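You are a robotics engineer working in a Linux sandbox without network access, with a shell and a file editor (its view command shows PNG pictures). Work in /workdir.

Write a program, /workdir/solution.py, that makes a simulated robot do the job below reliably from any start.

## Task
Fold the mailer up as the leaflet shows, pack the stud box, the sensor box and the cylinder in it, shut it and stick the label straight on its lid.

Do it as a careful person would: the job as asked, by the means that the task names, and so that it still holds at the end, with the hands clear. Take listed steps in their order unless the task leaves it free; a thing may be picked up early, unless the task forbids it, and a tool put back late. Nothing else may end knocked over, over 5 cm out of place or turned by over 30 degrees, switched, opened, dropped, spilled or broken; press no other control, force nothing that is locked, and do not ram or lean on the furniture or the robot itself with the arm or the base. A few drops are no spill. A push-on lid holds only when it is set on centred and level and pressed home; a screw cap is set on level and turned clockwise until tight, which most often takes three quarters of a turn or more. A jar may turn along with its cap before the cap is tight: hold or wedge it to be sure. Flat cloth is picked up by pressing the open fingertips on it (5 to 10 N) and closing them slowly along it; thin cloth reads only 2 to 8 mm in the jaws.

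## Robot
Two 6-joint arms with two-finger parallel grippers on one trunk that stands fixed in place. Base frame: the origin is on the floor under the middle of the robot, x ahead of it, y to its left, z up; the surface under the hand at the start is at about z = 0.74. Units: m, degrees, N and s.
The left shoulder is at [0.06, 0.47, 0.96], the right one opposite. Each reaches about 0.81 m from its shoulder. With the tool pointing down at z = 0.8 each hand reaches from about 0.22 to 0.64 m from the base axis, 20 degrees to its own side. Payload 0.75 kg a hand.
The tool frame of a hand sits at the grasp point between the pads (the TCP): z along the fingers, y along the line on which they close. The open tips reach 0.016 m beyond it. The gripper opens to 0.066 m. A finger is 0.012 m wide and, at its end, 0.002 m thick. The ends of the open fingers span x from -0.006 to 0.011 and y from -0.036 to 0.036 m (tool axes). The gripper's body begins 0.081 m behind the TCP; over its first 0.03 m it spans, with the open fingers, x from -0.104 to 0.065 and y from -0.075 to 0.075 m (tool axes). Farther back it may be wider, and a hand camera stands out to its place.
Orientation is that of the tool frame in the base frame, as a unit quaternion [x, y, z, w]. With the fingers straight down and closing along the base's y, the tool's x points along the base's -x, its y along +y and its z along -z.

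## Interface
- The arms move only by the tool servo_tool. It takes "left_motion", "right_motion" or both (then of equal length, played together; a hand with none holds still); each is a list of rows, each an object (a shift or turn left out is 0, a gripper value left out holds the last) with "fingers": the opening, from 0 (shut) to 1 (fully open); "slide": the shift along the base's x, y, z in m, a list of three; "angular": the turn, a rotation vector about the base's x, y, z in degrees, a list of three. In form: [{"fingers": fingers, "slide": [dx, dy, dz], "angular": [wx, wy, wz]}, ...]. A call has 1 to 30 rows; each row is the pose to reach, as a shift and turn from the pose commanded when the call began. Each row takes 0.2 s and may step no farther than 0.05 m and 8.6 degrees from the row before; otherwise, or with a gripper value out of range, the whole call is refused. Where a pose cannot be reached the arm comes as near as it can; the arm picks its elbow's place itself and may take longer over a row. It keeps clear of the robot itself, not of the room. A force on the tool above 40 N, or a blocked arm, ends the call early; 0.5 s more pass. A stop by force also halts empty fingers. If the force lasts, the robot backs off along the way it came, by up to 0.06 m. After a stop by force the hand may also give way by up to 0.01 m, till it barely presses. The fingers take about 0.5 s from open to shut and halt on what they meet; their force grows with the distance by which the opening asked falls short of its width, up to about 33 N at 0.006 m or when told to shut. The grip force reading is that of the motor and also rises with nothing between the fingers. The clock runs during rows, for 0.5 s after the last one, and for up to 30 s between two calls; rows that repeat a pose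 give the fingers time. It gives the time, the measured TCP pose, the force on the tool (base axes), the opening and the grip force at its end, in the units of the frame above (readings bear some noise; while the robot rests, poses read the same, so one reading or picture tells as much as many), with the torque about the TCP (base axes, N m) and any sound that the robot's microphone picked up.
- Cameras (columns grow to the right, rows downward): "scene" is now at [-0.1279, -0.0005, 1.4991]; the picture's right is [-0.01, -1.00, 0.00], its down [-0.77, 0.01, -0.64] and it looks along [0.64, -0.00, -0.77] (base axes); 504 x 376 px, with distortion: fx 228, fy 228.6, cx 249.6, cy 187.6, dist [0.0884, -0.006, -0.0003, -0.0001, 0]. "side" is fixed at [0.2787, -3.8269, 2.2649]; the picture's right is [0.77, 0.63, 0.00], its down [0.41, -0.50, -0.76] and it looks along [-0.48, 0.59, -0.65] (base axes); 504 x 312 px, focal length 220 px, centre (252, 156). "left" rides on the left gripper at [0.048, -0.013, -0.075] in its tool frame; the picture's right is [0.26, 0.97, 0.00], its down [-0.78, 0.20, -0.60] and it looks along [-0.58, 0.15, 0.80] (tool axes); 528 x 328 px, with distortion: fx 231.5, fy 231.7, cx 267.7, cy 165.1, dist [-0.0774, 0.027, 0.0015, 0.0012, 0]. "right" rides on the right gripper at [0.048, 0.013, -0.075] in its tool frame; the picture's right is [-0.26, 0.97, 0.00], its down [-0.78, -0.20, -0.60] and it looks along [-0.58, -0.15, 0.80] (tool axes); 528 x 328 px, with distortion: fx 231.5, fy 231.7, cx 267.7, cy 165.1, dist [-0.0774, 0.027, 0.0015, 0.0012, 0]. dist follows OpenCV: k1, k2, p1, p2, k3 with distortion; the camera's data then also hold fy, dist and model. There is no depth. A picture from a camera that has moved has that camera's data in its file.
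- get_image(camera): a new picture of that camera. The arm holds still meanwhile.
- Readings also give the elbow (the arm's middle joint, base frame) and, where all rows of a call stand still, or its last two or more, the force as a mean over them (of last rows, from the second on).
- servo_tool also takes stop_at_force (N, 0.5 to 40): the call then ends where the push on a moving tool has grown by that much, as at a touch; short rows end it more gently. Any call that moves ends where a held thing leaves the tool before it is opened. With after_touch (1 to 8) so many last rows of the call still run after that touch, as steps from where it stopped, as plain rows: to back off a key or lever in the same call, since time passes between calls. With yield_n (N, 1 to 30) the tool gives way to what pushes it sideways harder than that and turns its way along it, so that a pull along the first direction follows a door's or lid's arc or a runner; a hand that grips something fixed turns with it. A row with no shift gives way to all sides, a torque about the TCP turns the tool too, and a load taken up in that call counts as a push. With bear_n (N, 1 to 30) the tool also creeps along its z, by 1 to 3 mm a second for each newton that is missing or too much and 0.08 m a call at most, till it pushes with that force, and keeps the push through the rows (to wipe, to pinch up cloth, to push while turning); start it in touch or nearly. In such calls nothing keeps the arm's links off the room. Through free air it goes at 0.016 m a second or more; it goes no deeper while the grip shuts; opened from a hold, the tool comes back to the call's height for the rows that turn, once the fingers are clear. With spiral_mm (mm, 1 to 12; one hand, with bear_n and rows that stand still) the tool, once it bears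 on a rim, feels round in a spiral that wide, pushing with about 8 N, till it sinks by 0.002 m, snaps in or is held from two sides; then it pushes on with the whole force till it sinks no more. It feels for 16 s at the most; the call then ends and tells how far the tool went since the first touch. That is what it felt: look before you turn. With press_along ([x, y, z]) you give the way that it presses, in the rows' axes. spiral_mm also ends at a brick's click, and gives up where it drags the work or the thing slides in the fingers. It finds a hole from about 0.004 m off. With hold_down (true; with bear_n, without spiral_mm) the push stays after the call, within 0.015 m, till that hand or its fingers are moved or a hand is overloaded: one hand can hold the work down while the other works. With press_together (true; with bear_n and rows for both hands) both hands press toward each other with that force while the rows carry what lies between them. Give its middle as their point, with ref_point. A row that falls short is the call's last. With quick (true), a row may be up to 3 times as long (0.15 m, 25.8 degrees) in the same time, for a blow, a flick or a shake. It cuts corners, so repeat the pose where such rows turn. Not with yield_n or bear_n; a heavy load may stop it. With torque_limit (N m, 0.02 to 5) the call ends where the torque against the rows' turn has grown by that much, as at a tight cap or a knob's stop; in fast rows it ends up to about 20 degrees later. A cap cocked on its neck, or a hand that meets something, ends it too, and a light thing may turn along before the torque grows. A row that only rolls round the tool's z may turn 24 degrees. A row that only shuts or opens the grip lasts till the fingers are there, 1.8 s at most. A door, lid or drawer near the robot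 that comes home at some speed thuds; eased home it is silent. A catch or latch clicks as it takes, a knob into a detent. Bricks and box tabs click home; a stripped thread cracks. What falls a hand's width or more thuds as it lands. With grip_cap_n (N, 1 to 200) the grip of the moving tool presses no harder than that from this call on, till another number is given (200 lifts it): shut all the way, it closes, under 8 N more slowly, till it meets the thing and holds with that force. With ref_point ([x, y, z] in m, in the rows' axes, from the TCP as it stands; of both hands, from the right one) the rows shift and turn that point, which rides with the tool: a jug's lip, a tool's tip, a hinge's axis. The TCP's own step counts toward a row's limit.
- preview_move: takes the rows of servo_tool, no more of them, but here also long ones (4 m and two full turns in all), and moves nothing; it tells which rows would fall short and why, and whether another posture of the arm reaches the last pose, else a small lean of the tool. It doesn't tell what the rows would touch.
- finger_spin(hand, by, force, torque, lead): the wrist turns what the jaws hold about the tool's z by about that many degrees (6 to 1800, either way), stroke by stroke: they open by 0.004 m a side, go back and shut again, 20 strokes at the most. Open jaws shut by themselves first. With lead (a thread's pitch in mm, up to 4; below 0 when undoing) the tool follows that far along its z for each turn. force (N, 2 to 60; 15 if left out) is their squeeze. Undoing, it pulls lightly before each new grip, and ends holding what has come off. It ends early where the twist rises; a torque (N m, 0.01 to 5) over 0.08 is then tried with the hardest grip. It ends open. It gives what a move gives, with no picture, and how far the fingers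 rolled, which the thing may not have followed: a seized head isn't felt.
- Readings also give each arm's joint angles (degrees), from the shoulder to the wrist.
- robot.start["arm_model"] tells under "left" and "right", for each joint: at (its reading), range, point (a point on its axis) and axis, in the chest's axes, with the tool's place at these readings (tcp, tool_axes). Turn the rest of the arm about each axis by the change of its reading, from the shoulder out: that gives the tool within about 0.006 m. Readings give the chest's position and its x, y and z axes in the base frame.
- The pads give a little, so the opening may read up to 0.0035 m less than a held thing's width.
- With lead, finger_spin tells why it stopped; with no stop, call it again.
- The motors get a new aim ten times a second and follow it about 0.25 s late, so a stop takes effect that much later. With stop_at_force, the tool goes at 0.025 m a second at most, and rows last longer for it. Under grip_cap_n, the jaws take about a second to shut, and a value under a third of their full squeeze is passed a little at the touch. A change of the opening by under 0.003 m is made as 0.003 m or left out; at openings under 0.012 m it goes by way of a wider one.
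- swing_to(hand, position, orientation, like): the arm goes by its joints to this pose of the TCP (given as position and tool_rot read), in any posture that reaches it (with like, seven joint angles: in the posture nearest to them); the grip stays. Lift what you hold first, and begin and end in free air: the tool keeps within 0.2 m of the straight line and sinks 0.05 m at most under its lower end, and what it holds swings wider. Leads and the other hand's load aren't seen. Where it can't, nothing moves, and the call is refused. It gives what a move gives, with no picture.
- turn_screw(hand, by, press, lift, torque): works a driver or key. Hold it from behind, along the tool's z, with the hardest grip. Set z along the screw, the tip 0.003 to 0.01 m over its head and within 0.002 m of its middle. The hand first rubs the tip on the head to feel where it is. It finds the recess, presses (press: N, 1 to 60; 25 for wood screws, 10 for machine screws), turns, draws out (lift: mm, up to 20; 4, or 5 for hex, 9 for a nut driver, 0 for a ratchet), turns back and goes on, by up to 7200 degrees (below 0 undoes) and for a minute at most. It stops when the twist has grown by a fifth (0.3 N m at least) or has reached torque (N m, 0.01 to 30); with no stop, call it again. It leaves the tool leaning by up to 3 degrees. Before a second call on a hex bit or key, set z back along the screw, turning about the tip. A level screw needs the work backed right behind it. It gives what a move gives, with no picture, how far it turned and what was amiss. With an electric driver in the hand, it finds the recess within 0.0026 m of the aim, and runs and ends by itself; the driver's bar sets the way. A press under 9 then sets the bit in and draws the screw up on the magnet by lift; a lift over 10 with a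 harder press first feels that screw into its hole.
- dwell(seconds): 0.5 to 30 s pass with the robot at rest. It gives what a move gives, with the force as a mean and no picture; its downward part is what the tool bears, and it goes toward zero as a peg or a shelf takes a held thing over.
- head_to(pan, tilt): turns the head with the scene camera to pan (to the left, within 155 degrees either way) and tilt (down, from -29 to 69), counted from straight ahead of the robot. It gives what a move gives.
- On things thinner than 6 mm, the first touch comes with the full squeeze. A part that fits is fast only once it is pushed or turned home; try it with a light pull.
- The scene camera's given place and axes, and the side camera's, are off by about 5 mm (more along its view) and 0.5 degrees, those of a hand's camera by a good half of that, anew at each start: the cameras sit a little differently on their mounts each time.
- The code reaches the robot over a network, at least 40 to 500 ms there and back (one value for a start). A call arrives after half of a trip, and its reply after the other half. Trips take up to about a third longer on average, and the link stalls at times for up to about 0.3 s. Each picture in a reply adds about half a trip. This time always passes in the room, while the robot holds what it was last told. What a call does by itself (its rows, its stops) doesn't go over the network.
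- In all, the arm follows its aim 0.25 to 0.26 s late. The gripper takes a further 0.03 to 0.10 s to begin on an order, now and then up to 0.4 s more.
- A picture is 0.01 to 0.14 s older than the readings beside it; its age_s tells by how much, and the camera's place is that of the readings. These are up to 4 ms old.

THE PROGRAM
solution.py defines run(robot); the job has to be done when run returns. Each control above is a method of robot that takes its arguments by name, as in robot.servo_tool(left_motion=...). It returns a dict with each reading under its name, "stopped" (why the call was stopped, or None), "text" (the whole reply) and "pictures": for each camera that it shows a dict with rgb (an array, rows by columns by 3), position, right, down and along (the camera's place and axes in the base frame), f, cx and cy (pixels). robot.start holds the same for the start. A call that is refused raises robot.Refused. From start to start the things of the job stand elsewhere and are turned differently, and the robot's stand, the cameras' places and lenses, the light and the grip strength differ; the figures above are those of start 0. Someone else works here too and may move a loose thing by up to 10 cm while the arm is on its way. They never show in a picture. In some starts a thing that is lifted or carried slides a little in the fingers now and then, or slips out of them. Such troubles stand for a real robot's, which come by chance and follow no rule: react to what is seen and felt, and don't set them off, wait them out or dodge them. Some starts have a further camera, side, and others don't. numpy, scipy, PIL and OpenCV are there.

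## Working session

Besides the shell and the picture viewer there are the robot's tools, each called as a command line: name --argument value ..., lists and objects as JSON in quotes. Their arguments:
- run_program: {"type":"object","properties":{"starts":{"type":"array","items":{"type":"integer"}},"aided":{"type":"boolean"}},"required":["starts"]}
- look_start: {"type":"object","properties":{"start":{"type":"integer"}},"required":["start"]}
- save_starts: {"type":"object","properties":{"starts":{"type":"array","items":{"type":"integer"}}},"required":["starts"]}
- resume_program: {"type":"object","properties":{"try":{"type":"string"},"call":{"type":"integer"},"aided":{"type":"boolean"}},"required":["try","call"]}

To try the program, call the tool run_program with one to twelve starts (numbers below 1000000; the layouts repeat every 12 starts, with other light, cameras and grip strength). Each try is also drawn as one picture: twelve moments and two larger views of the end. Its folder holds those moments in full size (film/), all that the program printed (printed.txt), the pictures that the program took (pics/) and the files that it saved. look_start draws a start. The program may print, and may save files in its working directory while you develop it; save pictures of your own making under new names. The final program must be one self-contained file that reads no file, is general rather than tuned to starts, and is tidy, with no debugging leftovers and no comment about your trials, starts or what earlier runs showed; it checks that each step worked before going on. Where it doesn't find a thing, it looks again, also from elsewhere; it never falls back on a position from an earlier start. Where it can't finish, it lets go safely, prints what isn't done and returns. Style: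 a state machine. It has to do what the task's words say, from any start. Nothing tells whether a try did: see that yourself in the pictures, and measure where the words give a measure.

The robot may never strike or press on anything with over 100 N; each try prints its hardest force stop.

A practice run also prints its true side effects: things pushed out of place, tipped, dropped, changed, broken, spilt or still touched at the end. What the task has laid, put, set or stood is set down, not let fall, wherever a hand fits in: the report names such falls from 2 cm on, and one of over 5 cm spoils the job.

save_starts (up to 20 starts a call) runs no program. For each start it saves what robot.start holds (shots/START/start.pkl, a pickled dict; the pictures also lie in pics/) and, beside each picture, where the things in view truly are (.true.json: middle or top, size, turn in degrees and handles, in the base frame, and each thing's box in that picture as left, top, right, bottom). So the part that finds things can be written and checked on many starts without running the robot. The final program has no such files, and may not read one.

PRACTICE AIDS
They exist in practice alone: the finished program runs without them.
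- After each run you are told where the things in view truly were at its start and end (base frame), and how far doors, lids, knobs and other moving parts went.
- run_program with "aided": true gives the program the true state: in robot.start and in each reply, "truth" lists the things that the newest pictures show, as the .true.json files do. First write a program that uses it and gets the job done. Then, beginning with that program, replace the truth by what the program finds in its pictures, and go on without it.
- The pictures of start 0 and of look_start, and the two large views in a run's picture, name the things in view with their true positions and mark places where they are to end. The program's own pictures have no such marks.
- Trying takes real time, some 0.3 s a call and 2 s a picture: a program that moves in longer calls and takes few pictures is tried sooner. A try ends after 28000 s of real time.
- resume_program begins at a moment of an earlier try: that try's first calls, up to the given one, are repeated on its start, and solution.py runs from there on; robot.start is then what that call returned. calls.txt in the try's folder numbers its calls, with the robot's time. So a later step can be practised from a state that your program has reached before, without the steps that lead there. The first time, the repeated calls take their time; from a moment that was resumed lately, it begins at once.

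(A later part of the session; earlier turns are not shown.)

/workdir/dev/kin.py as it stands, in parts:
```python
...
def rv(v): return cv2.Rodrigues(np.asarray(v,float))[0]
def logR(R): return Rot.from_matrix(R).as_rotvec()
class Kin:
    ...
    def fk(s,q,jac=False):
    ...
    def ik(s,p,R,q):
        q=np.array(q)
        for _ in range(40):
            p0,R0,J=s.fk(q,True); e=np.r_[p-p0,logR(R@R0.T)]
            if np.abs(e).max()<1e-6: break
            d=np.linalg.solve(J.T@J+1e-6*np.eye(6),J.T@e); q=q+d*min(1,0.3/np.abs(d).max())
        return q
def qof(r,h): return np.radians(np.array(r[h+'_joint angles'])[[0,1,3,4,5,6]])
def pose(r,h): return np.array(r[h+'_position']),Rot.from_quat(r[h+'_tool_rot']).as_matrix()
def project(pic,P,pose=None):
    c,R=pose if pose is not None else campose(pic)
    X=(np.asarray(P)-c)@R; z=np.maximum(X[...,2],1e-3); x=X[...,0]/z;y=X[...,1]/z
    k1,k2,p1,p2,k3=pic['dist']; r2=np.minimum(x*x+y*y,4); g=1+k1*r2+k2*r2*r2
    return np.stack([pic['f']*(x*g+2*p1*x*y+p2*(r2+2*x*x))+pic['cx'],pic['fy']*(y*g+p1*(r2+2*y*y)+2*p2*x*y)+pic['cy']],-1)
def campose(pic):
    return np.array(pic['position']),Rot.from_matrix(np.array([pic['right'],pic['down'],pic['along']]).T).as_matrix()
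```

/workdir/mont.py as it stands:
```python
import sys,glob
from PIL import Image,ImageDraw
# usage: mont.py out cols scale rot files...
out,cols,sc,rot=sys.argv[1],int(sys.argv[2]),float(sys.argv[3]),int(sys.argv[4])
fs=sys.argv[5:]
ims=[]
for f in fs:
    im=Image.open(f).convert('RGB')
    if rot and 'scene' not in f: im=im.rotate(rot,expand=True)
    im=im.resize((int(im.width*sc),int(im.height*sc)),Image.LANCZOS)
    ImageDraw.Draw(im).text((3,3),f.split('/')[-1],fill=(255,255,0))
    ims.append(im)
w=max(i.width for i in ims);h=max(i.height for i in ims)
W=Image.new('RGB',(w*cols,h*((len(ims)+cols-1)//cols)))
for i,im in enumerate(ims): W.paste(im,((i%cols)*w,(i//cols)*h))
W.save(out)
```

run_program --starts '[11,2]'

```text
start 11: the program ran to its end; ended at 189 s after 125 calls; force stops 0; side effects: none; picture: runs/004_start11/film.png
truly, at the start (base frame, m): mailer middle [0.307, 0.045, 0.741], turned -88.0 degrees; stud box middle [0.276, 0.355, 0.749], turned -68.0 degrees; mailer inside top [0.311, 0.045, 0.743], turned -88.0 degrees; sensor box middle [0.373, 0.356, 0.748], turned -68.0 degrees; cylinder middle [0.478, 0.301, 0.748], turned -88.0 degrees; label middle [0.282, -0.276, 0.815], turned -82.0 degrees; mailer left inner wall middle [0.302, 0.244, 0.741], turned to 0.0 degrees (shut 90.0, open 0.0); mailer right outer wall middle [0.311, -0.085, 0.741], turned to -0.0 degrees (shut 90.0, open 0.0); mailer left lid wing middle [0.479, 0.16, 0.741], turned to 0.0 degrees (shut 90.0, open 0.0); mailer right front ear middle [0.224, -0.078, 0.741], turned to -0.0 degrees (shut 90.0, open 0.0); mailer left back ear middle [0.391, 0.167, 0.741], turned to 0.0 degrees (shut 90.0, open 0.0); mailer right wall top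 middle [0.312, -0.12, 0.741], turned to 0.0 degrees (shut 90.0, open 0.0); mailer left wall top middle [0.303, 0.209, 0.741], turned to 0.0 degrees (shut 90.0, open 0.0); mailer front wall middle [0.22, 0.042, 0.741], turned to 0.0 degrees (shut 90.0, open 0.0); mailer right back ear middle [0.397, -0.073, 0.741], turned to 0.0 degrees (shut 90.0, open 0.0); mailer right inner wall middle [0.313, -0.154, 0.741], turned to 0.0 degrees (shut 90.0, open 0.0)
truly, at the end (base frame, m): mailer middle [0.319, 0.026, 0.742], turned -87.0 degrees; stud box middle [0.276, 0.355, 0.749], turned -68.0 degrees; mailer inside top [0.323, 0.026, 0.743], turned -87.0 degrees; sensor box middle [0.373, 0.356, 0.748], turned -68.0 degrees; cylinder middle [0.478, 0.301, 0.748], turned -88.0 degrees; label middle [0.282, -0.276, 0.815], turned -82.0 degrees; mailer left outer wall middle [0.313, 0.156, 0.742], turned to 0.1 degrees (shut 90.0, open 0.0); mailer left back ear middle [0.4, 0.15, 0.742], turned to 0.4 degrees (shut 90.0, open 0.0); mailer left wall top middle [0.312, 0.191, 0.742], turned to -0.0 degrees (shut 90.0, open 0.0); mailer back wall middle [0.407, 0.03, 0.742], turned to 0.1 degrees (shut 90.0, open 0.0); mailer left front ear middle [0.227, 0.142, 0.742], turned to 0.3 degrees (shut 90.0, open 0.0); mailer right outer wall middle [0.325, -0.104, 0.742], turned to 0.1 degrees (shut 90.0, open 0.0); mailer right wall top middle [0.327, -0.138, 0.742], turned to 0.0 degrees (shut 90.0, open 0.0); mailer front wall middle [0.231, 0.022, 0.742], turned to 0.3 degrees (shut 90.0, open 0.0); mailer left inner wall middle [0.31, 0.225, 0.742], turned to -0.1 degrees (shut 90.0, open 0.0); mailer right inner wall middle [0.328, -0.173, 0.742], turned to 0.0 degrees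 (shut 90.0, open 0.0)
truly, parts that move: mailer left inner wall turns from 90 (shut) to 0 (open) degrees: 0 at the start, -0.1 to 0 on the way, -0.1 at the end; mailer right outer wall turns from 90 (shut) to 0 (open) degrees: -0 at the start, -0 to 0.1 on the way, 0.1 at the end; mailer left lid wing turns from 90 (shut) to 0 (open) degrees: 0 at the start, 0 to 0.1 on the way, 0.1 at the end; mailer right front ear turns from 90 (shut) to 0 (open) degrees: -0 at the start, -0 to 0.3 on the way, 0.3 at the end; mailer left back ear turns from 90 (shut) to 0 (open) degrees: 0 at the start, 0 to 0.4 on the way, 0.4 at the end; mailer right wall top turns from 90 (shut) to 0 (open) degrees: 0 at the start, 0 to 0 on the way, 0 at the end; mailer left wall top turns from 90 (shut) to 0 (open) degrees: 0 at the start, 0 to 0 on the way, -0 at the end; mailer front wall turns from 90 (shut) to 0 (open) degrees: 0 at the start, 0 to 0.3 on the way, 0.3 at the end

start 2: the program ran to its end; ended at 242 s after 124 calls; force stops 0; side effects: none; picture: runs/004_start2/film.png
truly, at the start (base frame, m): mailer middle [0.291, 0.009, 0.741], turned -95.0 degrees; stud box middle [0.233, 0.347, 0.749], turned -79.0 degrees; mailer inside top [0.295, 0.008, 0.743], turned -95.0 degrees; sensor box middle [0.373, 0.317, 0.748], turned -90.0 degrees; cylinder middle [0.52, 0.319, 0.748], turned 50.0 degrees; label middle [0.449, -0.286, 0.815], turned -99.0 degrees; mailer back wall middle [0.379, 0.0, 0.741], turned to -0.0 degrees (shut 90.0, open 0.0); mailer right outer wall middle [0.279, -0.121, 0.741], turned to -0.0 degrees (shut 90.0, open 0.0); mailer front wall middle [0.204, 0.017, 0.741], turned to 0.0 degrees (shut 90.0, open 0.0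); mailer right back ear middle [0.366, -0.119, 0.741], turned to 0.0 degrees (shut 90.0, open 0.0); mailer right wall top middle [0.276, -0.155, 0.741], turned to 0.0 degrees (shut 90.0, open 0.0); mailer right inner wall middle [0.272, -0.189, 0.741], turned to 0.0 degrees (shut 90.0, open 0.0); mailer left outer wall middle [0.303, 0.138, 0.741], turned to -0.0 degrees (shut 90.0, open 0.0); mailer lid middle [0.465, -0.008, 0.741], turned to -0.0 degrees (shut 90.0, open 0.0); mailer left back ear middle [0.389, 0.12, 0.741], turned to 0.0 degrees (shut 90.0, open 0.0); mailer left front ear middle [0.216, 0.136, 0.741], turned to -0.0 degrees (shut 90.0, open 0.0)
truly, at the end (base frame, m): mailer middle [0.287, -0.001, 0.742], turned -94.0 degrees; stud box middle [0.233, 0.347, 0.749], turned -79.0 degrees; mailer inside top [0.291, -0.002, 0.743], turned -94.0 degrees; sensor box middle [0.373, 0.317, 0.748], turned -90.0 degrees; cylinder middle [0.52, 0.319, 0.748], turned 50.0 degrees; label middle [0.449, -0.286, 0.815], turned -99.0 degrees; mailer left outer wall middle [0.296, 0.128, 0.742], turned to 0.0 degrees (shut 90.0, open 0.0); mailer left back ear middle [0.382, 0.112, 0.742], turned to 0.0 degrees (shut 90.0, open 0.0); mailer left wall top middle [0.298, 0.163, 0.742], turned to -0.0 degrees (shut 90.0, open 0.0); mailer left inner wall middle [0.301, 0.197, 0.742], turned to -0.0 degrees (shut 90.0, open 0.0); mailer back wall middle [0.375, -0.008, 0.742], turned to 0.0 degrees (shut 90.0, open 0.0); mailer right back ear middle [0.365, -0.127, 0.742], turned to 0.6 degrees (shut 90.0, open 0.0); mailer right outer wall middle [0.278, -0.131, 0.742], turned to 0.1 degrees (shut 90.0, open 0.0); mailer left front ear middle [0.209, 0.124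, 0.742], turned to 0.3 degrees (shut 90.0, open 0.0); mailer right wall top middle [0.275, -0.166, 0.742], turned to -0.0 degrees (shut 90.0, open 0.0); mailer left lid wing middle [0.469, 0.096, 0.742], turned to 0.2 degrees (shut 90.0, open 0.0)
truly, parts that move: mailer back wall turns from 90 (shut) to 0 (open) degrees: -0 at the start, -0 to -0 on the way, 0 at the end; mailer right outer wall turns from 90 (shut) to 0 (open) degrees: -0 at the start, -0 to 0.2 on the way, 0.1 at the end; mailer front wall turns from 90 (shut) to 0 (open) degrees: 0 at the start, 0 to 0.3 on the way, 0.3 at the end; mailer right back ear turns from 90 (shut) to 0 (open) degrees: 0 at the start, 0 to 0.6 on the way, 0.6 at the end; mailer right wall top turns from 90 (shut) to 0 (open) degrees: 0 at the start, 0 to 0 on the way, -0 at the end; mailer right inner wall turns from 90 (shut) to 0 (open) degrees: 0 at the start, -0.1 to 0 on the way, -0.1 at the end; mailer left outer wall turns from 90 (shut) to 0 (open) degrees: -0 at the start, -0 to 0.1 on the way, 0 at the end; mailer lid turns from 90 (shut) to 0 (open) degrees: -0 at the start, -0 to -0 on the way, -0 at the end
```

```bash
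cd /workdir; cat runs/004_start*/printed.txt | cut -c1-250; cat > /tmp/a.py <<'E'
import sys; sys.path.insert(0,'dev')
from kin import *
from scipy.optimize import least_squares
np.set_printoptions(precision=2,floatmode='fixed')
def grav(K,q):
    p,R,J=K.fk(q,True); pw=p-R[:,2]*0.12
    return -(J[:3]+np.cross(J[3:].T,pw-p).T)[2]
for s in (11,2):
  st,log=pickle.load(open(f'runs/004_start{s}/log.pkl','rb'))
  for h in('left','right'):
    K=Kin(st,h); prev=qof(st,h);rows=[];pc=prev
    for hh,p,R,r,tag in log:
        if hh!=h: continue
        q=qof(r,h); pm,Rm=pose(r,h); qm=K.ik(pm,Rm,q);qc=K.ik(p,R,q)
        if tag=='step': rows.append((qc-qm,np.sign(qc-pc),np.abs(qm-prev)>np.radians(.3),K.fk(qc,True),grav(K,qc)))
        if tag=='dwell' and s==11 and h=='left': print('creep',np.degrees(qm-prev))
        if tag=='press' and s==11 and h=='left': print('%.0f'%(p[2]*1000),(pm-[.31,.04,.74])*1000,r[h+'_contact_force'],np.degrees(qc-qm))
        prev=qm;pc=qc
    def f(x):
        o=[]
        for e,sg,mv,(p,R,J),g in rows:
            o.append(mv*(e+np.linalg.solve(J,np.r_[x[:3],R@x[3:6]])-sg*(x[6:12]+x[18:24]*np.abs(g))-x[12:18]*g))
        return np.r_[np.concatenate(o),x[12:24]*.02]
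    o=least_squares(f,np.zeros(24),loss='soft_l1',f_scale=0.002);x=o.x
    print(s,h,'off',x[:3]*1000,np.degrees(x[3:6]),'\n  D',np.degrees(x[6:12]),'Dg',np.degrees(x[18:24]),'\n  bias g',np.degrees(x[12:18]),'res',np.degrees(f(x)[:-12].reshape(-1,6).std(0)),'g',np.mean([r[4] for r in rows],0))
E
python3 /tmp/a.py;  python3 mont.py pics/m.png 4 0.9 180 runs/004_start2/pics/1*_right.png
```

```text
creep [ 0.02 -0.18  0.31 -0.07 -0.36  0.37]
creep [ 0.13  0.07 -0.15 -0.38 -0.00  0.42]
creep [ 0.06  0.00 -0.13  0.37  0.16 -0.06]
creep [ 0.04 -0.06 -0.08  0.05  0.50 -0.14]
creep [-0.06  0.03 -0.10  0.13  0.03 -0.14]
creep [-0.04 -0.06  0.05  0.38  0.08 -0.44]
770 [-0.80  3.70 35.60] [-0.2, 0.4, 0.9] [ 0.35  1.28 -1.21 -1.26  0.12  1.21]
766 [-0.80  3.90 30.80] [0.4, 0.0, 0.9] [ 0.37  1.20 -1.26 -1.36  0.26  1.33]
762 [-1.10  3.90 26.30] [-0.1, 1.0, 0.1] [ 0.36  1.11 -1.21 -1.49  0.16  1.53]
758 [-1.30  3.90 23.00] [-0.6, 0.8, 3.5] [ 0.32  1.25 -1.36 -1.47  0.28  1.56]
754 [-0.50  3.00 22.80] [-2.4, 5.0, 8.8] [ 0.40  1.70 -1.33 -1.78  0.08  1.88]
750 [ 0.80  0.90 22.70] [-4.5, 7.8, 15.3] [ 0.37  2.04 -1.12 -1.54  0.01  1.61]
746 [ 1.70 -1.10 22.60] [-5.2, 6.5, 18.7] [ 0.34  2.44 -1.06 -1.65  0.08  1.65]
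742 [ 2.70 -2.30 22.70] [-4.5, 8.7, 21.2] [ 0.43  2.89 -0.98 -2.00 -0.18  2.07]
738 [ 3.50 -4.00 22.80] [-5.6, 9.3, 23.4] [ 0.35  3.35 -0.97 -1.72 -0.15  1.65]
734 [ 3.90 -5.20 22.70] [-6.0, 10.3, 25.8] [ 0.29  3.84 -1.05 -1.53 -0.17  1.32]
11 left off [-0.34  1.42  8.19] [ 0.29 -1.06  0.07] 
  D [0.24 0.72 0.92 0.20 0.14 0.16] Dg [-0.00  0.49 -2.11 -3.77 -0.02 -0.01] 
  bias g [-0.00 -3.53  0.38  1.21 -4.60 -0.00] res [0.13 0.18 0.32 0.18 0.29 0.28] g [ 0.00  0.42  0.27 -0.00  0.02 -0.00]
11 right off [ 1.77  2.27 12.73] [-0.95 -1.27 -0.12] 
  D [0.13 0.30 0.72 0.17 0.19 0.20] Dg [-0.00  1.78 -0.59 -2.84 -0.02  0.00] 
  bias g [  0.00  -2.37  -3.70  -3.10 -12.00  -0.00] res [0.11 0.25 0.33 0.23 0.33 0.26] g [ 0.00  0.42  0.28 -0.00  0.02  0.00]
2 left off [0.00 1.09 4.59] [ 0.64 -0.50  0.05] 
  D [ 0.18 -0.24  0.02  0.21  0.31  0.21] Dg [ -0.00   2.94   1.52 -20.06   2.65  -0.00] 
  bias g [-0.00 -2.77 -0.59 -1.87 -0.08 -0.00] res [0.11 0.13 0.15 0.31 0.18 0.37] g [ 0.00  0.42  0.27 -0.00  0.02 -0.00]
2 right off [ 0.68  1.69 11.17] [-1.24 -0.55  0.10] 
  D [ 0.17  0.43 -0.75  0.11  0.35  0.28] Dg [ 0.00  1.44  4.34 -1.42 -2.63 -0.00] 
  bias g [-0.00 -2.96 -1.10 -7.33 -1.00 -0.01] res [0.10 0.34 0.17 0.27 0.17 0.30] g [ 0.00  0.42  0.28 -0.00  0.02 -0.00]
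```

View /workdir/pics/m.png

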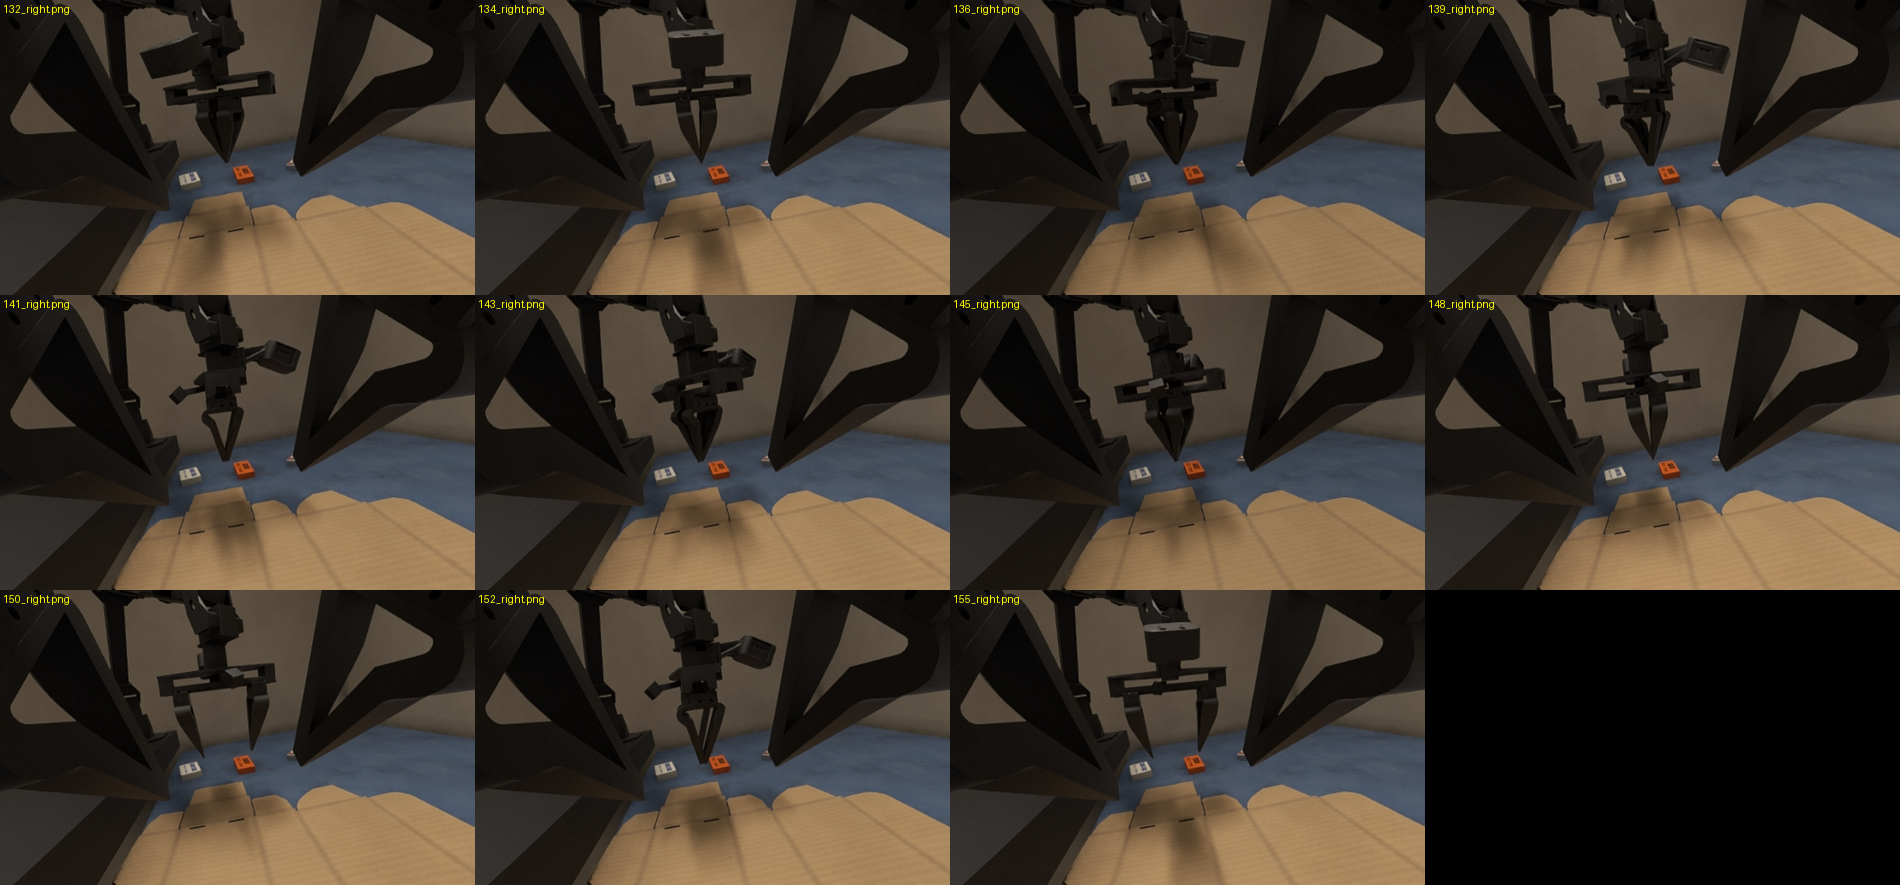

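```bash
cd /workdir; cat > /tmp/a.py <<'E'
import sys,json; sys.path.insert(0,'dev')
from kin import *
st,log=pickle.load(open(f'runs/004_start2/log.pkl','rb'))
KL,KR=Kin(st,'left'),Kin(st,'right')
dql=np.radians([-1.2,0.2,-0.3,2.4,1.3,-0.9]);dqr=np.radians([0.7,0.6,-0.5,-3.1,0.4,-1.2])
V=[]
for h,c,R,r,tag in log:
    if h!='pic': last=r;continue
    pic=r['pictures']['right']
    p,R=pose(last,'right');c0,R0=campose(pic);p1,R1=KR.fk(KR.ik(p,R,qof(last,'right'))+dqr)
    cam=(p1+R1@(R.T@(c0-p)+[.0007,0,-.0049]),R1@R.T@R0)
    V.append((pic,cam,KL.fk(KL.ik(*pose(last,'left'),qof(last,'left'))+dql)))
out=[]
for i,ax in((4,0),(7,1),(1,1),(8,1)):
    pic,cam,(p,R)=V[i]
    Z,A=np.meshgrid(np.arange(-170,30,.33),np.arange(-110,90,.44),indexing='ij')
    P=np.zeros(Z.shape+(3,));P[...,2]=Z;P[...,ax]=A
    uv=project(pic,P/1000@R.T+p,cam).astype(np.float32)
    im=cv2.remap(pic['rgb'],uv[...,0],uv[...,1],cv2.INTER_CUBIC);im=np.clip((im/255.)**.6*330,0,255).astype(np.uint8)
    for z in range(-160,30,20): cv2.line(im,(0,int((z+170)/.33)),(500,int((z+170)/.33)),(0,200,0) if z else (255,0,0))
    for a in range(-100,90,20): cv2.line(im,(int((a+110)/.44),0),(int((a+110)/.44),700),(0,200,0) if a else (255,0,0))
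    out.append(im)
cv2.imwrite('pics/m.png',np.hstack(out)[...,::-1])
E
python3 /tmp/a.py
```

```text
(no output)
```

View /workdir/pics/m.png

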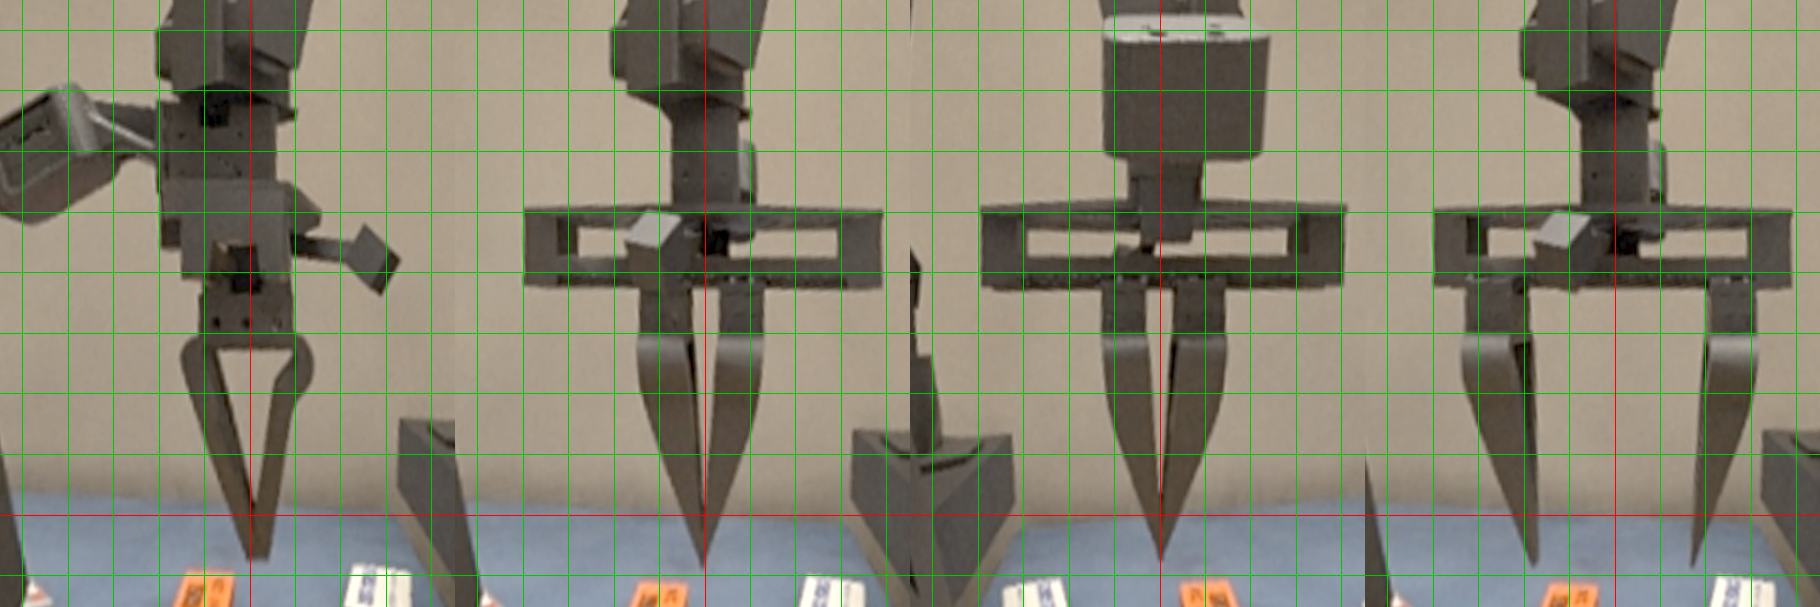

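```bash
cd /workdir; cat > /tmp/a.py <<'E'
import sys,json; sys.path.insert(0,'dev')
from kin import *
out=[]
for s in(0,2,11):
  st,log=pickle.load(open(f'runs/003_start{s}/log.pkl','rb'))
  row=[]
  for h in('left','right'):
    ims=[r['pictures'][c]['rgb'].astype(float).mean(2) for k,c,R,r in log if k=='pic' and c==h]
    im=np.mean(ims,0)[60:260,110:430]
    im=cv2.resize(np.clip(im*2.5,0,255).astype(np.uint8),None,fx=2.5,fy=2.5,interpolation=cv2.INTER_CUBIC);im=cv2.cvtColor(im,cv2.COLOR_GRAY2BGR)
    pic=st['pictures'][h];p,R=pose(st,h)
    for sg in(1,-1):
        P=np.array([[-16,34,-20],[-7.5,33.5,0],[-1,33,16],[8,33,16],[11,33.5,0],[16,34,-20],[16,48,-20],[11,40.5,0],[8,34.5,16]])*[1,sg,1]/1000@R.T+p
        uv=(project(pic,P)-[110,60]+.5)*2.5-.5
        cv2.polylines(im,[uv.round().astype(np.int32)],False,(0,255,0))
    row.append(im)
    if s==0:
        c0,R0=campose(pic);print(h,R.T@(c0-p)*1000,(R.T@R0).round(4).tolist())
  out.append(np.hstack(row))
cv2.imwrite('pics/m.png',np.vstack(out))
# bench edge, deck
poses=pickle.load(open('/tmp/poses.pkl','rb'))
X,Y=np.meshgrid(np.arange(750,0,-2.),np.arange(600,-500,-2.),indexing='ij');P=np.stack([X,Y,0*X+740],-1)/1000
o=[]
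for s,h,i in((0,'left',0),(2,'right',6),(11,'left',8),(11,'right',3)):
    last,pic,cam,R,*_=poses[s,h][i]
    uv=project(pic,P,(cam,R)).astype(np.float32);im=cv2.remap(pic['rgb'],uv[...,0],uv[...,1],cv2.INTER_LINEAR)
    im=np.clip(im*1.7,0,255).astype(np.uint8)
    for x in(100,150,200): cv2.line(im,(0,(750-x)//2),(550,(750-x)//2),(0,255,0))
    o.append(im[...,::-1])
cv2.imwrite('pics/m2.png',np.vstack([np.hstack(o[:2]),np.hstack(o[2:])]))
E
python3 /tmp/a.py
```

```text
left [ 47.58 -12.94 -75.6 ] [[0.2561, -0.7752, -0.5775], [0.9666, 0.2061, 0.152], [0.0012, -0.5971, 0.8021]]
right [ 48.5   13.11 -74.28] [[-0.2548, -0.7755, -0.5776], [0.967, -0.2043, -0.1522], [0.0001, -0.5974, 0.802]]
```

View /workdir/pics/m.png

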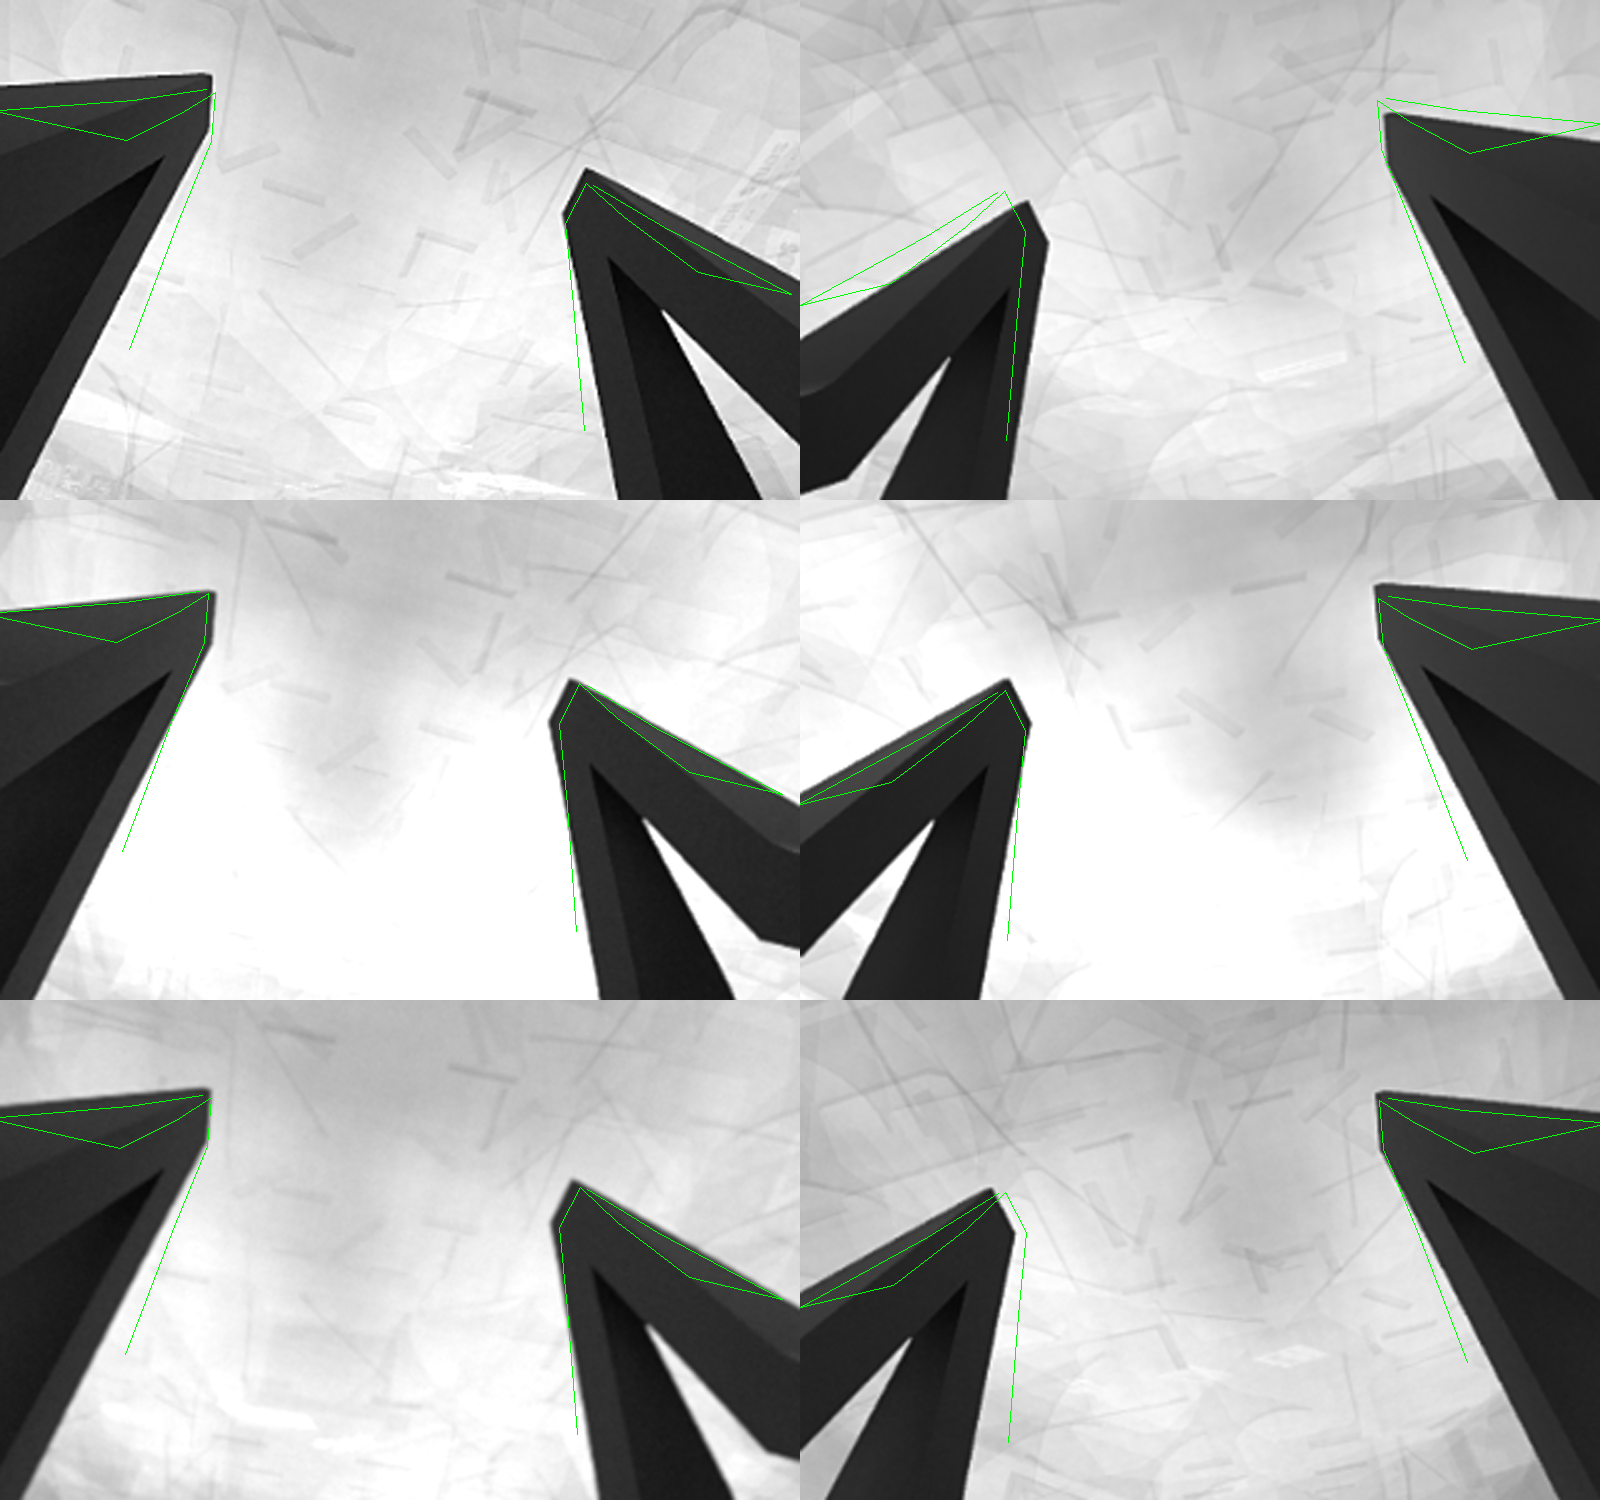

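View /workdir/pics/m2.png

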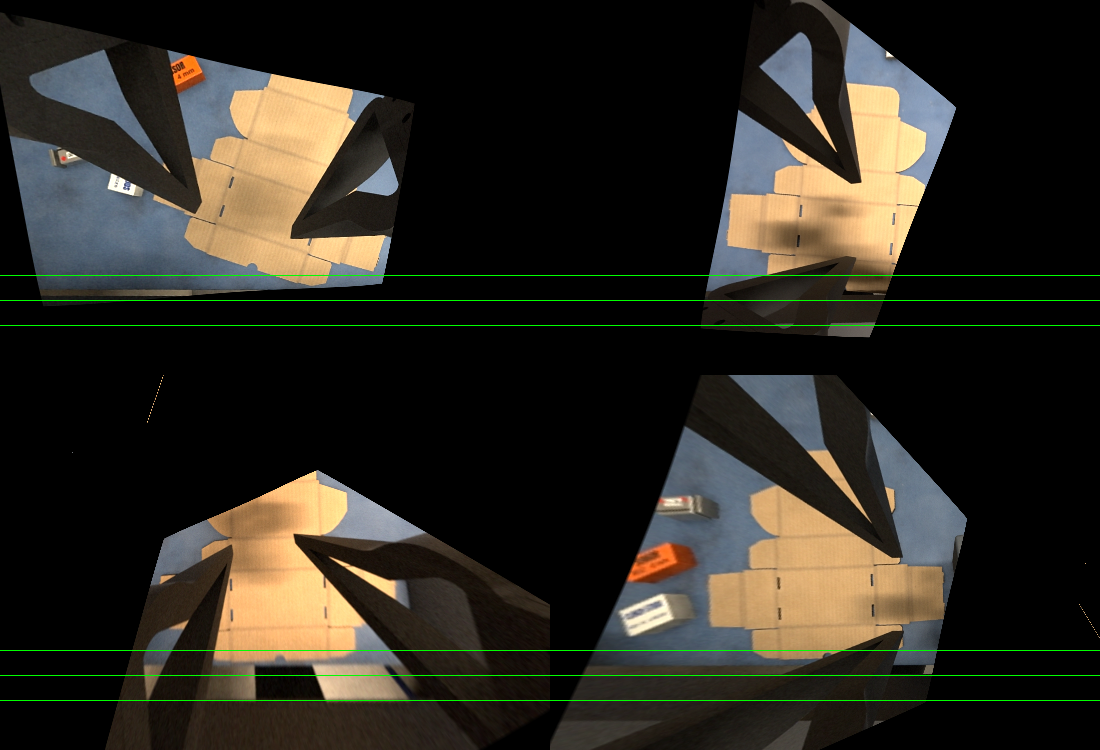

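```bash
cd /workdir
cat > /tmp/f.py <<'E'
import sys,glob; sys.path.insert(0,'dev')
from kin import *
from scipy.ndimage import map_coordinates
from scipy.optimize import least_squares
pics=[]
for f in sorted(glob.glob('shots/*/start.pkl')):
    st=pickle.load(open(f,'rb'))
    for h in('left','right'): pics.append((h,st['pictures'][h],pose(st,h)))
RC={'left':Rot.from_matrix(np.array([[0.2555,-0.7753,-0.5776],[0.9668,0.2052,0.1521],[0,-0.5973,0.802]])).as_matrix()}
RC['right']=np.diag([1,-1,1])@RC['left']@np.diag([-1,1,1])
for h in RC:
    T=np.array([R.T@(campose(pic)[0]-p)*1000 for hh,pic,(p,R) in pics if hh==h]);print(h,T.mean(0),T.std(0),np.degrees([logR(RC[h].T@R.T@campose(pic)[1]) for hh,pic,(p,R) in pics if hh==h]).std(0))
TC={'left':np.array([.048,-.013,-.075]),'right':np.array([.048,.013,-.075])}
def pts(m):
    A2,A,B,B2=[np.array(v)/1000 for v in([m[0],35,-9],[m[1],33,m[2]],[m[3],33+m[4],m[2]],[m[5],43,-9])]
    P=[];T=[]
    for sg in(1,-1):
        for a,b,ts in((A2,A,np.linspace(0,.92,8)),(A,B,np.linspace(.2,.8,6)),(B,B2,np.linspace(.08,1,8))):
            for t in ts: P.append((a+t*(b-a))*[1,sg,1]);T.append((b-a)*[1,sg,1]*sg)
    return np.array(P),np.array(T)
def search(pic,uv,n,rad):
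    V=np.log(cv2.GaussianBlur(pic['rgb'].astype(np.float32).mean(2),(0,0),.8)+25)
    s=np.arange(-rad-1,rad+1.01,.25);S=uv[:,None]+s[None,:,None]*n[:,None]
    G=cv2.GaussianBlur(pic['rgb'].astype(np.float32).mean(2),(0,0),.8)
    pr=map_coordinates(G,[S[...,1],S[...,0]],order=1)
    g=(pr[:,8:]-pr[:,:-8])*(pr[:,:-8]<np.percentile(pr[:,0],50)+15 if rad>3 else 1);k=g.argmax(1)
    return s[4:-4][k],g.max(1)>8
def cam(h,x): return TC[h]+x[:3],RC[h]@rv(x[3:])
def meas(h,pic,m,x,rad):
    P,T=pts(m);uv=project(pic,P,cam(h,x));t=project(pic,P+T*.01,cam(h,x))-uv;n=np.c_[t[:,1],-t[:,0]];n/=np.linalg.norm(n,axis=1)[:,None]
    ctr=np.repeat([uv[:22].mean(0),uv[22:].mean(0)],22,0);n*=np.sign(((uv-ctr)*n).sum(1))[:,None]
    d,ok=search(pic,uv,n,rad);return uv+d[:,None]*n,n,ok
m=np.array([-10.,-1,16,8,1,13]);X=np.zeros((len(pics),6));sig=np.array([.003]*3+[.005]*3)
for it,rad in enumerate((14,8,4,2,2,2,2,2)):
    M=[meas(h,pic,m,x,rad) for (h,pic,_),x in zip(pics,X)]
    def res(i,m,x):
        u,n,ok=M[i];return ((project(pics[i][1],pts(m)[0],cam(pics[i][0],x))-u)*n).sum(1)*ok/.5
    A=np.zeros((6+X.size,)*2);b=np.zeros(6+X.size)
    for i in range(len(pics)):
        r=res(i,m,X[i]);z=np.r_[m,X[i]];J=np.array([(res(i,(z+e)[:6],(z+e)[6:])-r)/1e-5 for e in np.eye(12)*1e-5]).T
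        w=1/(1+(r/max(1,rad/1.5))**2);ix=np.r_[0:6,6+6*i:12+6*i]
        A[np.ix_(ix,ix)]+=J.T@(J*w[:,None])+np.diag(np.r_[[1e-3]*6,1/sig**2]);b[ix]-=J.T@(w*r)+np.r_[np.zeros(6),X[i]/sig**2]
    d=np.linalg.solve(A,b);m+=d[:6];X+=d[6:].reshape(-1,6)
print(m,X.mean(0)*1000,X.std(0)*1000,np.median([np.median(np.abs(res(i,m,X[i]))) for i in range(len(pics))]))
names=sorted(glob.glob('shots/*/start.pkl'))
for s in(0,2,11):
    i=names.index(f'shots/{s}/start.pkl');print(s,X[2*i]*1000,X[2*i+1]*1000)
E
python3 /tmp/f.py
```

```text
left [ 48.02 -12.67 -75.58] [0.42 0.52 0.2 ] [0.05 0.07 0.05]
right [ 48.34  12.87 -74.23] [0.32 0.12 0.21] [0.05 0.06 0.07]
[-9.83 -1.79 15.89  8.49  0.05 13.83] [ 0.    0.49 -0.63  0.48  0.58  0.83] [2.05 1.46 2.76 1.64 0.91 4.05] 0.44934787762252687
0 [-2.16  0.81 -1.94 -3.29  1.29 -1.61] [ 4.87 -1.47 -3.22  2.42 -0.69  4.35]
2 [ 1.78  0.9  -6.    1.41  0.96  0.01] [-0.34 -0.26 -2.69 -0.57 -0.92  7.48]
11 [ 1.09  1.6  -4.01 -0.57  0.08 -3.55] [-1.62  0.65  2.76  0.86  1.4   2.74]
```

save_starts --starts '[12,13,14,15,16,17,18,19,20,21,22,23,24,25,26,27,28,29,30,31]'

```text
shots/12: start.pkl, pics/000_scene.true.json, pics/000_right.true.json, pics/000_left.true.json, pics/000_side.true.json
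shots/13: start.pkl, pics/000_scene.true.json, pics/000_right.true.json, pics/000_left.true.json, pics/000_side.true.json
shots/14: start.pkl, pics/000_scene.true.json, pics/000_right.true.json, pics/000_left.true.json, pics/000_side.true.json
shots/15: start.pkl, pics/000_scene.true.json, pics/000_right.true.json, pics/000_left.true.json, pics/000_side.true.json
shots/16: start.pkl, pics/000_scene.true.json, pics/000_right.true.json, pics/000_left.true.json, pics/000_side.true.json
shots/17: start.pkl, pics/000_scene.true.json, pics/000_right.true.json, pics/000_left.true.json, pics/000_side.true.json
shots/18: start.pkl, pics/000_scene.true.json, pics/000_right.true.json, pics/000_left.true.json, pics/000_side.true.json
shots/19: start.pkl, pics/000_scene.true.json, pics/000_right.true.json, pics/000_left.true.json, pics/000_side.true.json
shots/20: start.pkl, pics/000_scene.true.json, pics/000_right.true.json, pics/000_left.true.json, pics/000_side.true.json
shots/21: start.pkl, pics/000_scene.true.json, pics/000_right.true.json, pics/000_left.true.json, pics/000_side.true.json
shots/22: start.pkl, pics/000_scene.true.json, pics/000_right.true.json, pics/000_left.true.json, pics/000_side.true.json
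shots/23: start.pkl, pics/000_scene.true.json, pics/000_right.true.json, pics/000_left.true.json, pics/000_side.true.json
shots/24: start.pkl, pics/000_scene.true.json, pics/000_right.true.json, pics/000_left.true.json, pics/000_side.true.json
shots/25: start.pkl, pics/000_scene.true.json, pics/000_right.true.json, pics/000_left.true.json, pics/000_side.true.json
shots/26: start.pkl, pics/000_scene.true.json, pics/000_right.true.json, pics/000_left.true.json, pics/000_side.true.json
shots/27: start.pkl, pics/000_scene.true.json, pics/000_right.true.json, pics/000_left.true.json, pics/000_side.true.json
shots/28: start.pkl, pics/000_scene.true.json, pics/000_right.true.json, pics/000_left.true.json, pics/000_side.true.json
shots/29: start.pkl, pics/000_scene.true.json, pics/000_right.true.json, pics/000_left.true.json, pics/000_side.true.json
shots/30: start.pkl, pics/000_scene.true.json, pics/000_right.true.json, pics/000_left.true.json, pics/000_side.true.json
shots/31: start.pkl, pics/000_scene.true.json, pics/000_right.true.json, pics/000_left.true.json, pics/000_side.true.json
```

```bash
cd /workdir; python3 /tmp/f.py; python3 -c "
import json,glob
for s in (0,12,24,1,13,25,6,18,30):
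    print(s,[(t['name'][:6],t['centre'][:2],t['yaw']) for t in json.load(open(f'shots/{s}/pics/000_scene.true.json'))['things'] if t['name'] in('mailer','stud box','label')])
"
```

```text
left [ 48.28 -12.71 -75.6 ] [0.49 0.56 0.19] [0.06 0.07 0.06]
right [ 48.22  12.78 -74.31] [0.29 0.21 0.2 ] [0.06 0.06 0.07]
[-9.87 -1.83 15.91  8.41  0.12 13.76] [ 0.    0.28 -0.52  0.42  0.26  0.33] [2.27 1.77 2.91 1.54 1.36 3.96] 0.4198620502779937
0 [-2.27  0.84 -2.   -2.32  1.1  -1.77] [ 4.78 -1.5  -3.31  3.01 -0.67  4.22]
2 [ 1.72  0.92 -6.05  1.57  0.75 -0.01] [-0.37 -0.28 -2.78 -0.51 -0.74  7.58]
11 [ 0.99  1.63 -4.08  0.02 -0.11 -3.76] [-1.66  0.61  2.63  1.12  1.77  2.47]
0 [('mailer', [0.329, 0.059], -108.0), ('stud b', [0.405, 0.331], 165.0), ('label', [0.444, -0.253], -125.0)]
12 [('mailer', [0.329, 0.059], -108.0), ('stud b', [0.405, 0.331], 165.0), ('label', [0.444, -0.253], -125.0)]
24 [('mailer', [0.329, 0.059], -108.0), ('stud b', [0.405, 0.331], 165.0), ('label', [0.444, -0.253], -125.0)]
1 [('mailer', [0.325, 0.04], -77.0), ('stud b', [0.446, 0.344], 151.0), ('label', [0.409, -0.29], -105.0)]
13 [('mailer', [0.325, 0.04], -77.0), ('stud b', [0.446, 0.344], 151.0), ('label', [0.409, -0.29], -105.0)]
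25 [('mailer', [0.325, 0.04], -77.0), ('stud b', [0.446, 0.344], 151.0), ('label', [0.409, -0.29], -105.0)]
6 [('mailer', [0.353, 0.106], -125.0), ('stud b', [0.276, 0.437], -68.0), ('label', [0.529, -0.299], -53.0)]
18 [('mailer', [0.353, 0.106], -125.0), ('stud b', [0.276, 0.437], -68.0), ('label', [0.529, -0.3], -53.0)]
30 [('mailer', [0.353, 0.106], -125.0), ('stud b', [0.276, 0.437], -68.0), ('label', [0.529, -0.3], -53.0)]
```

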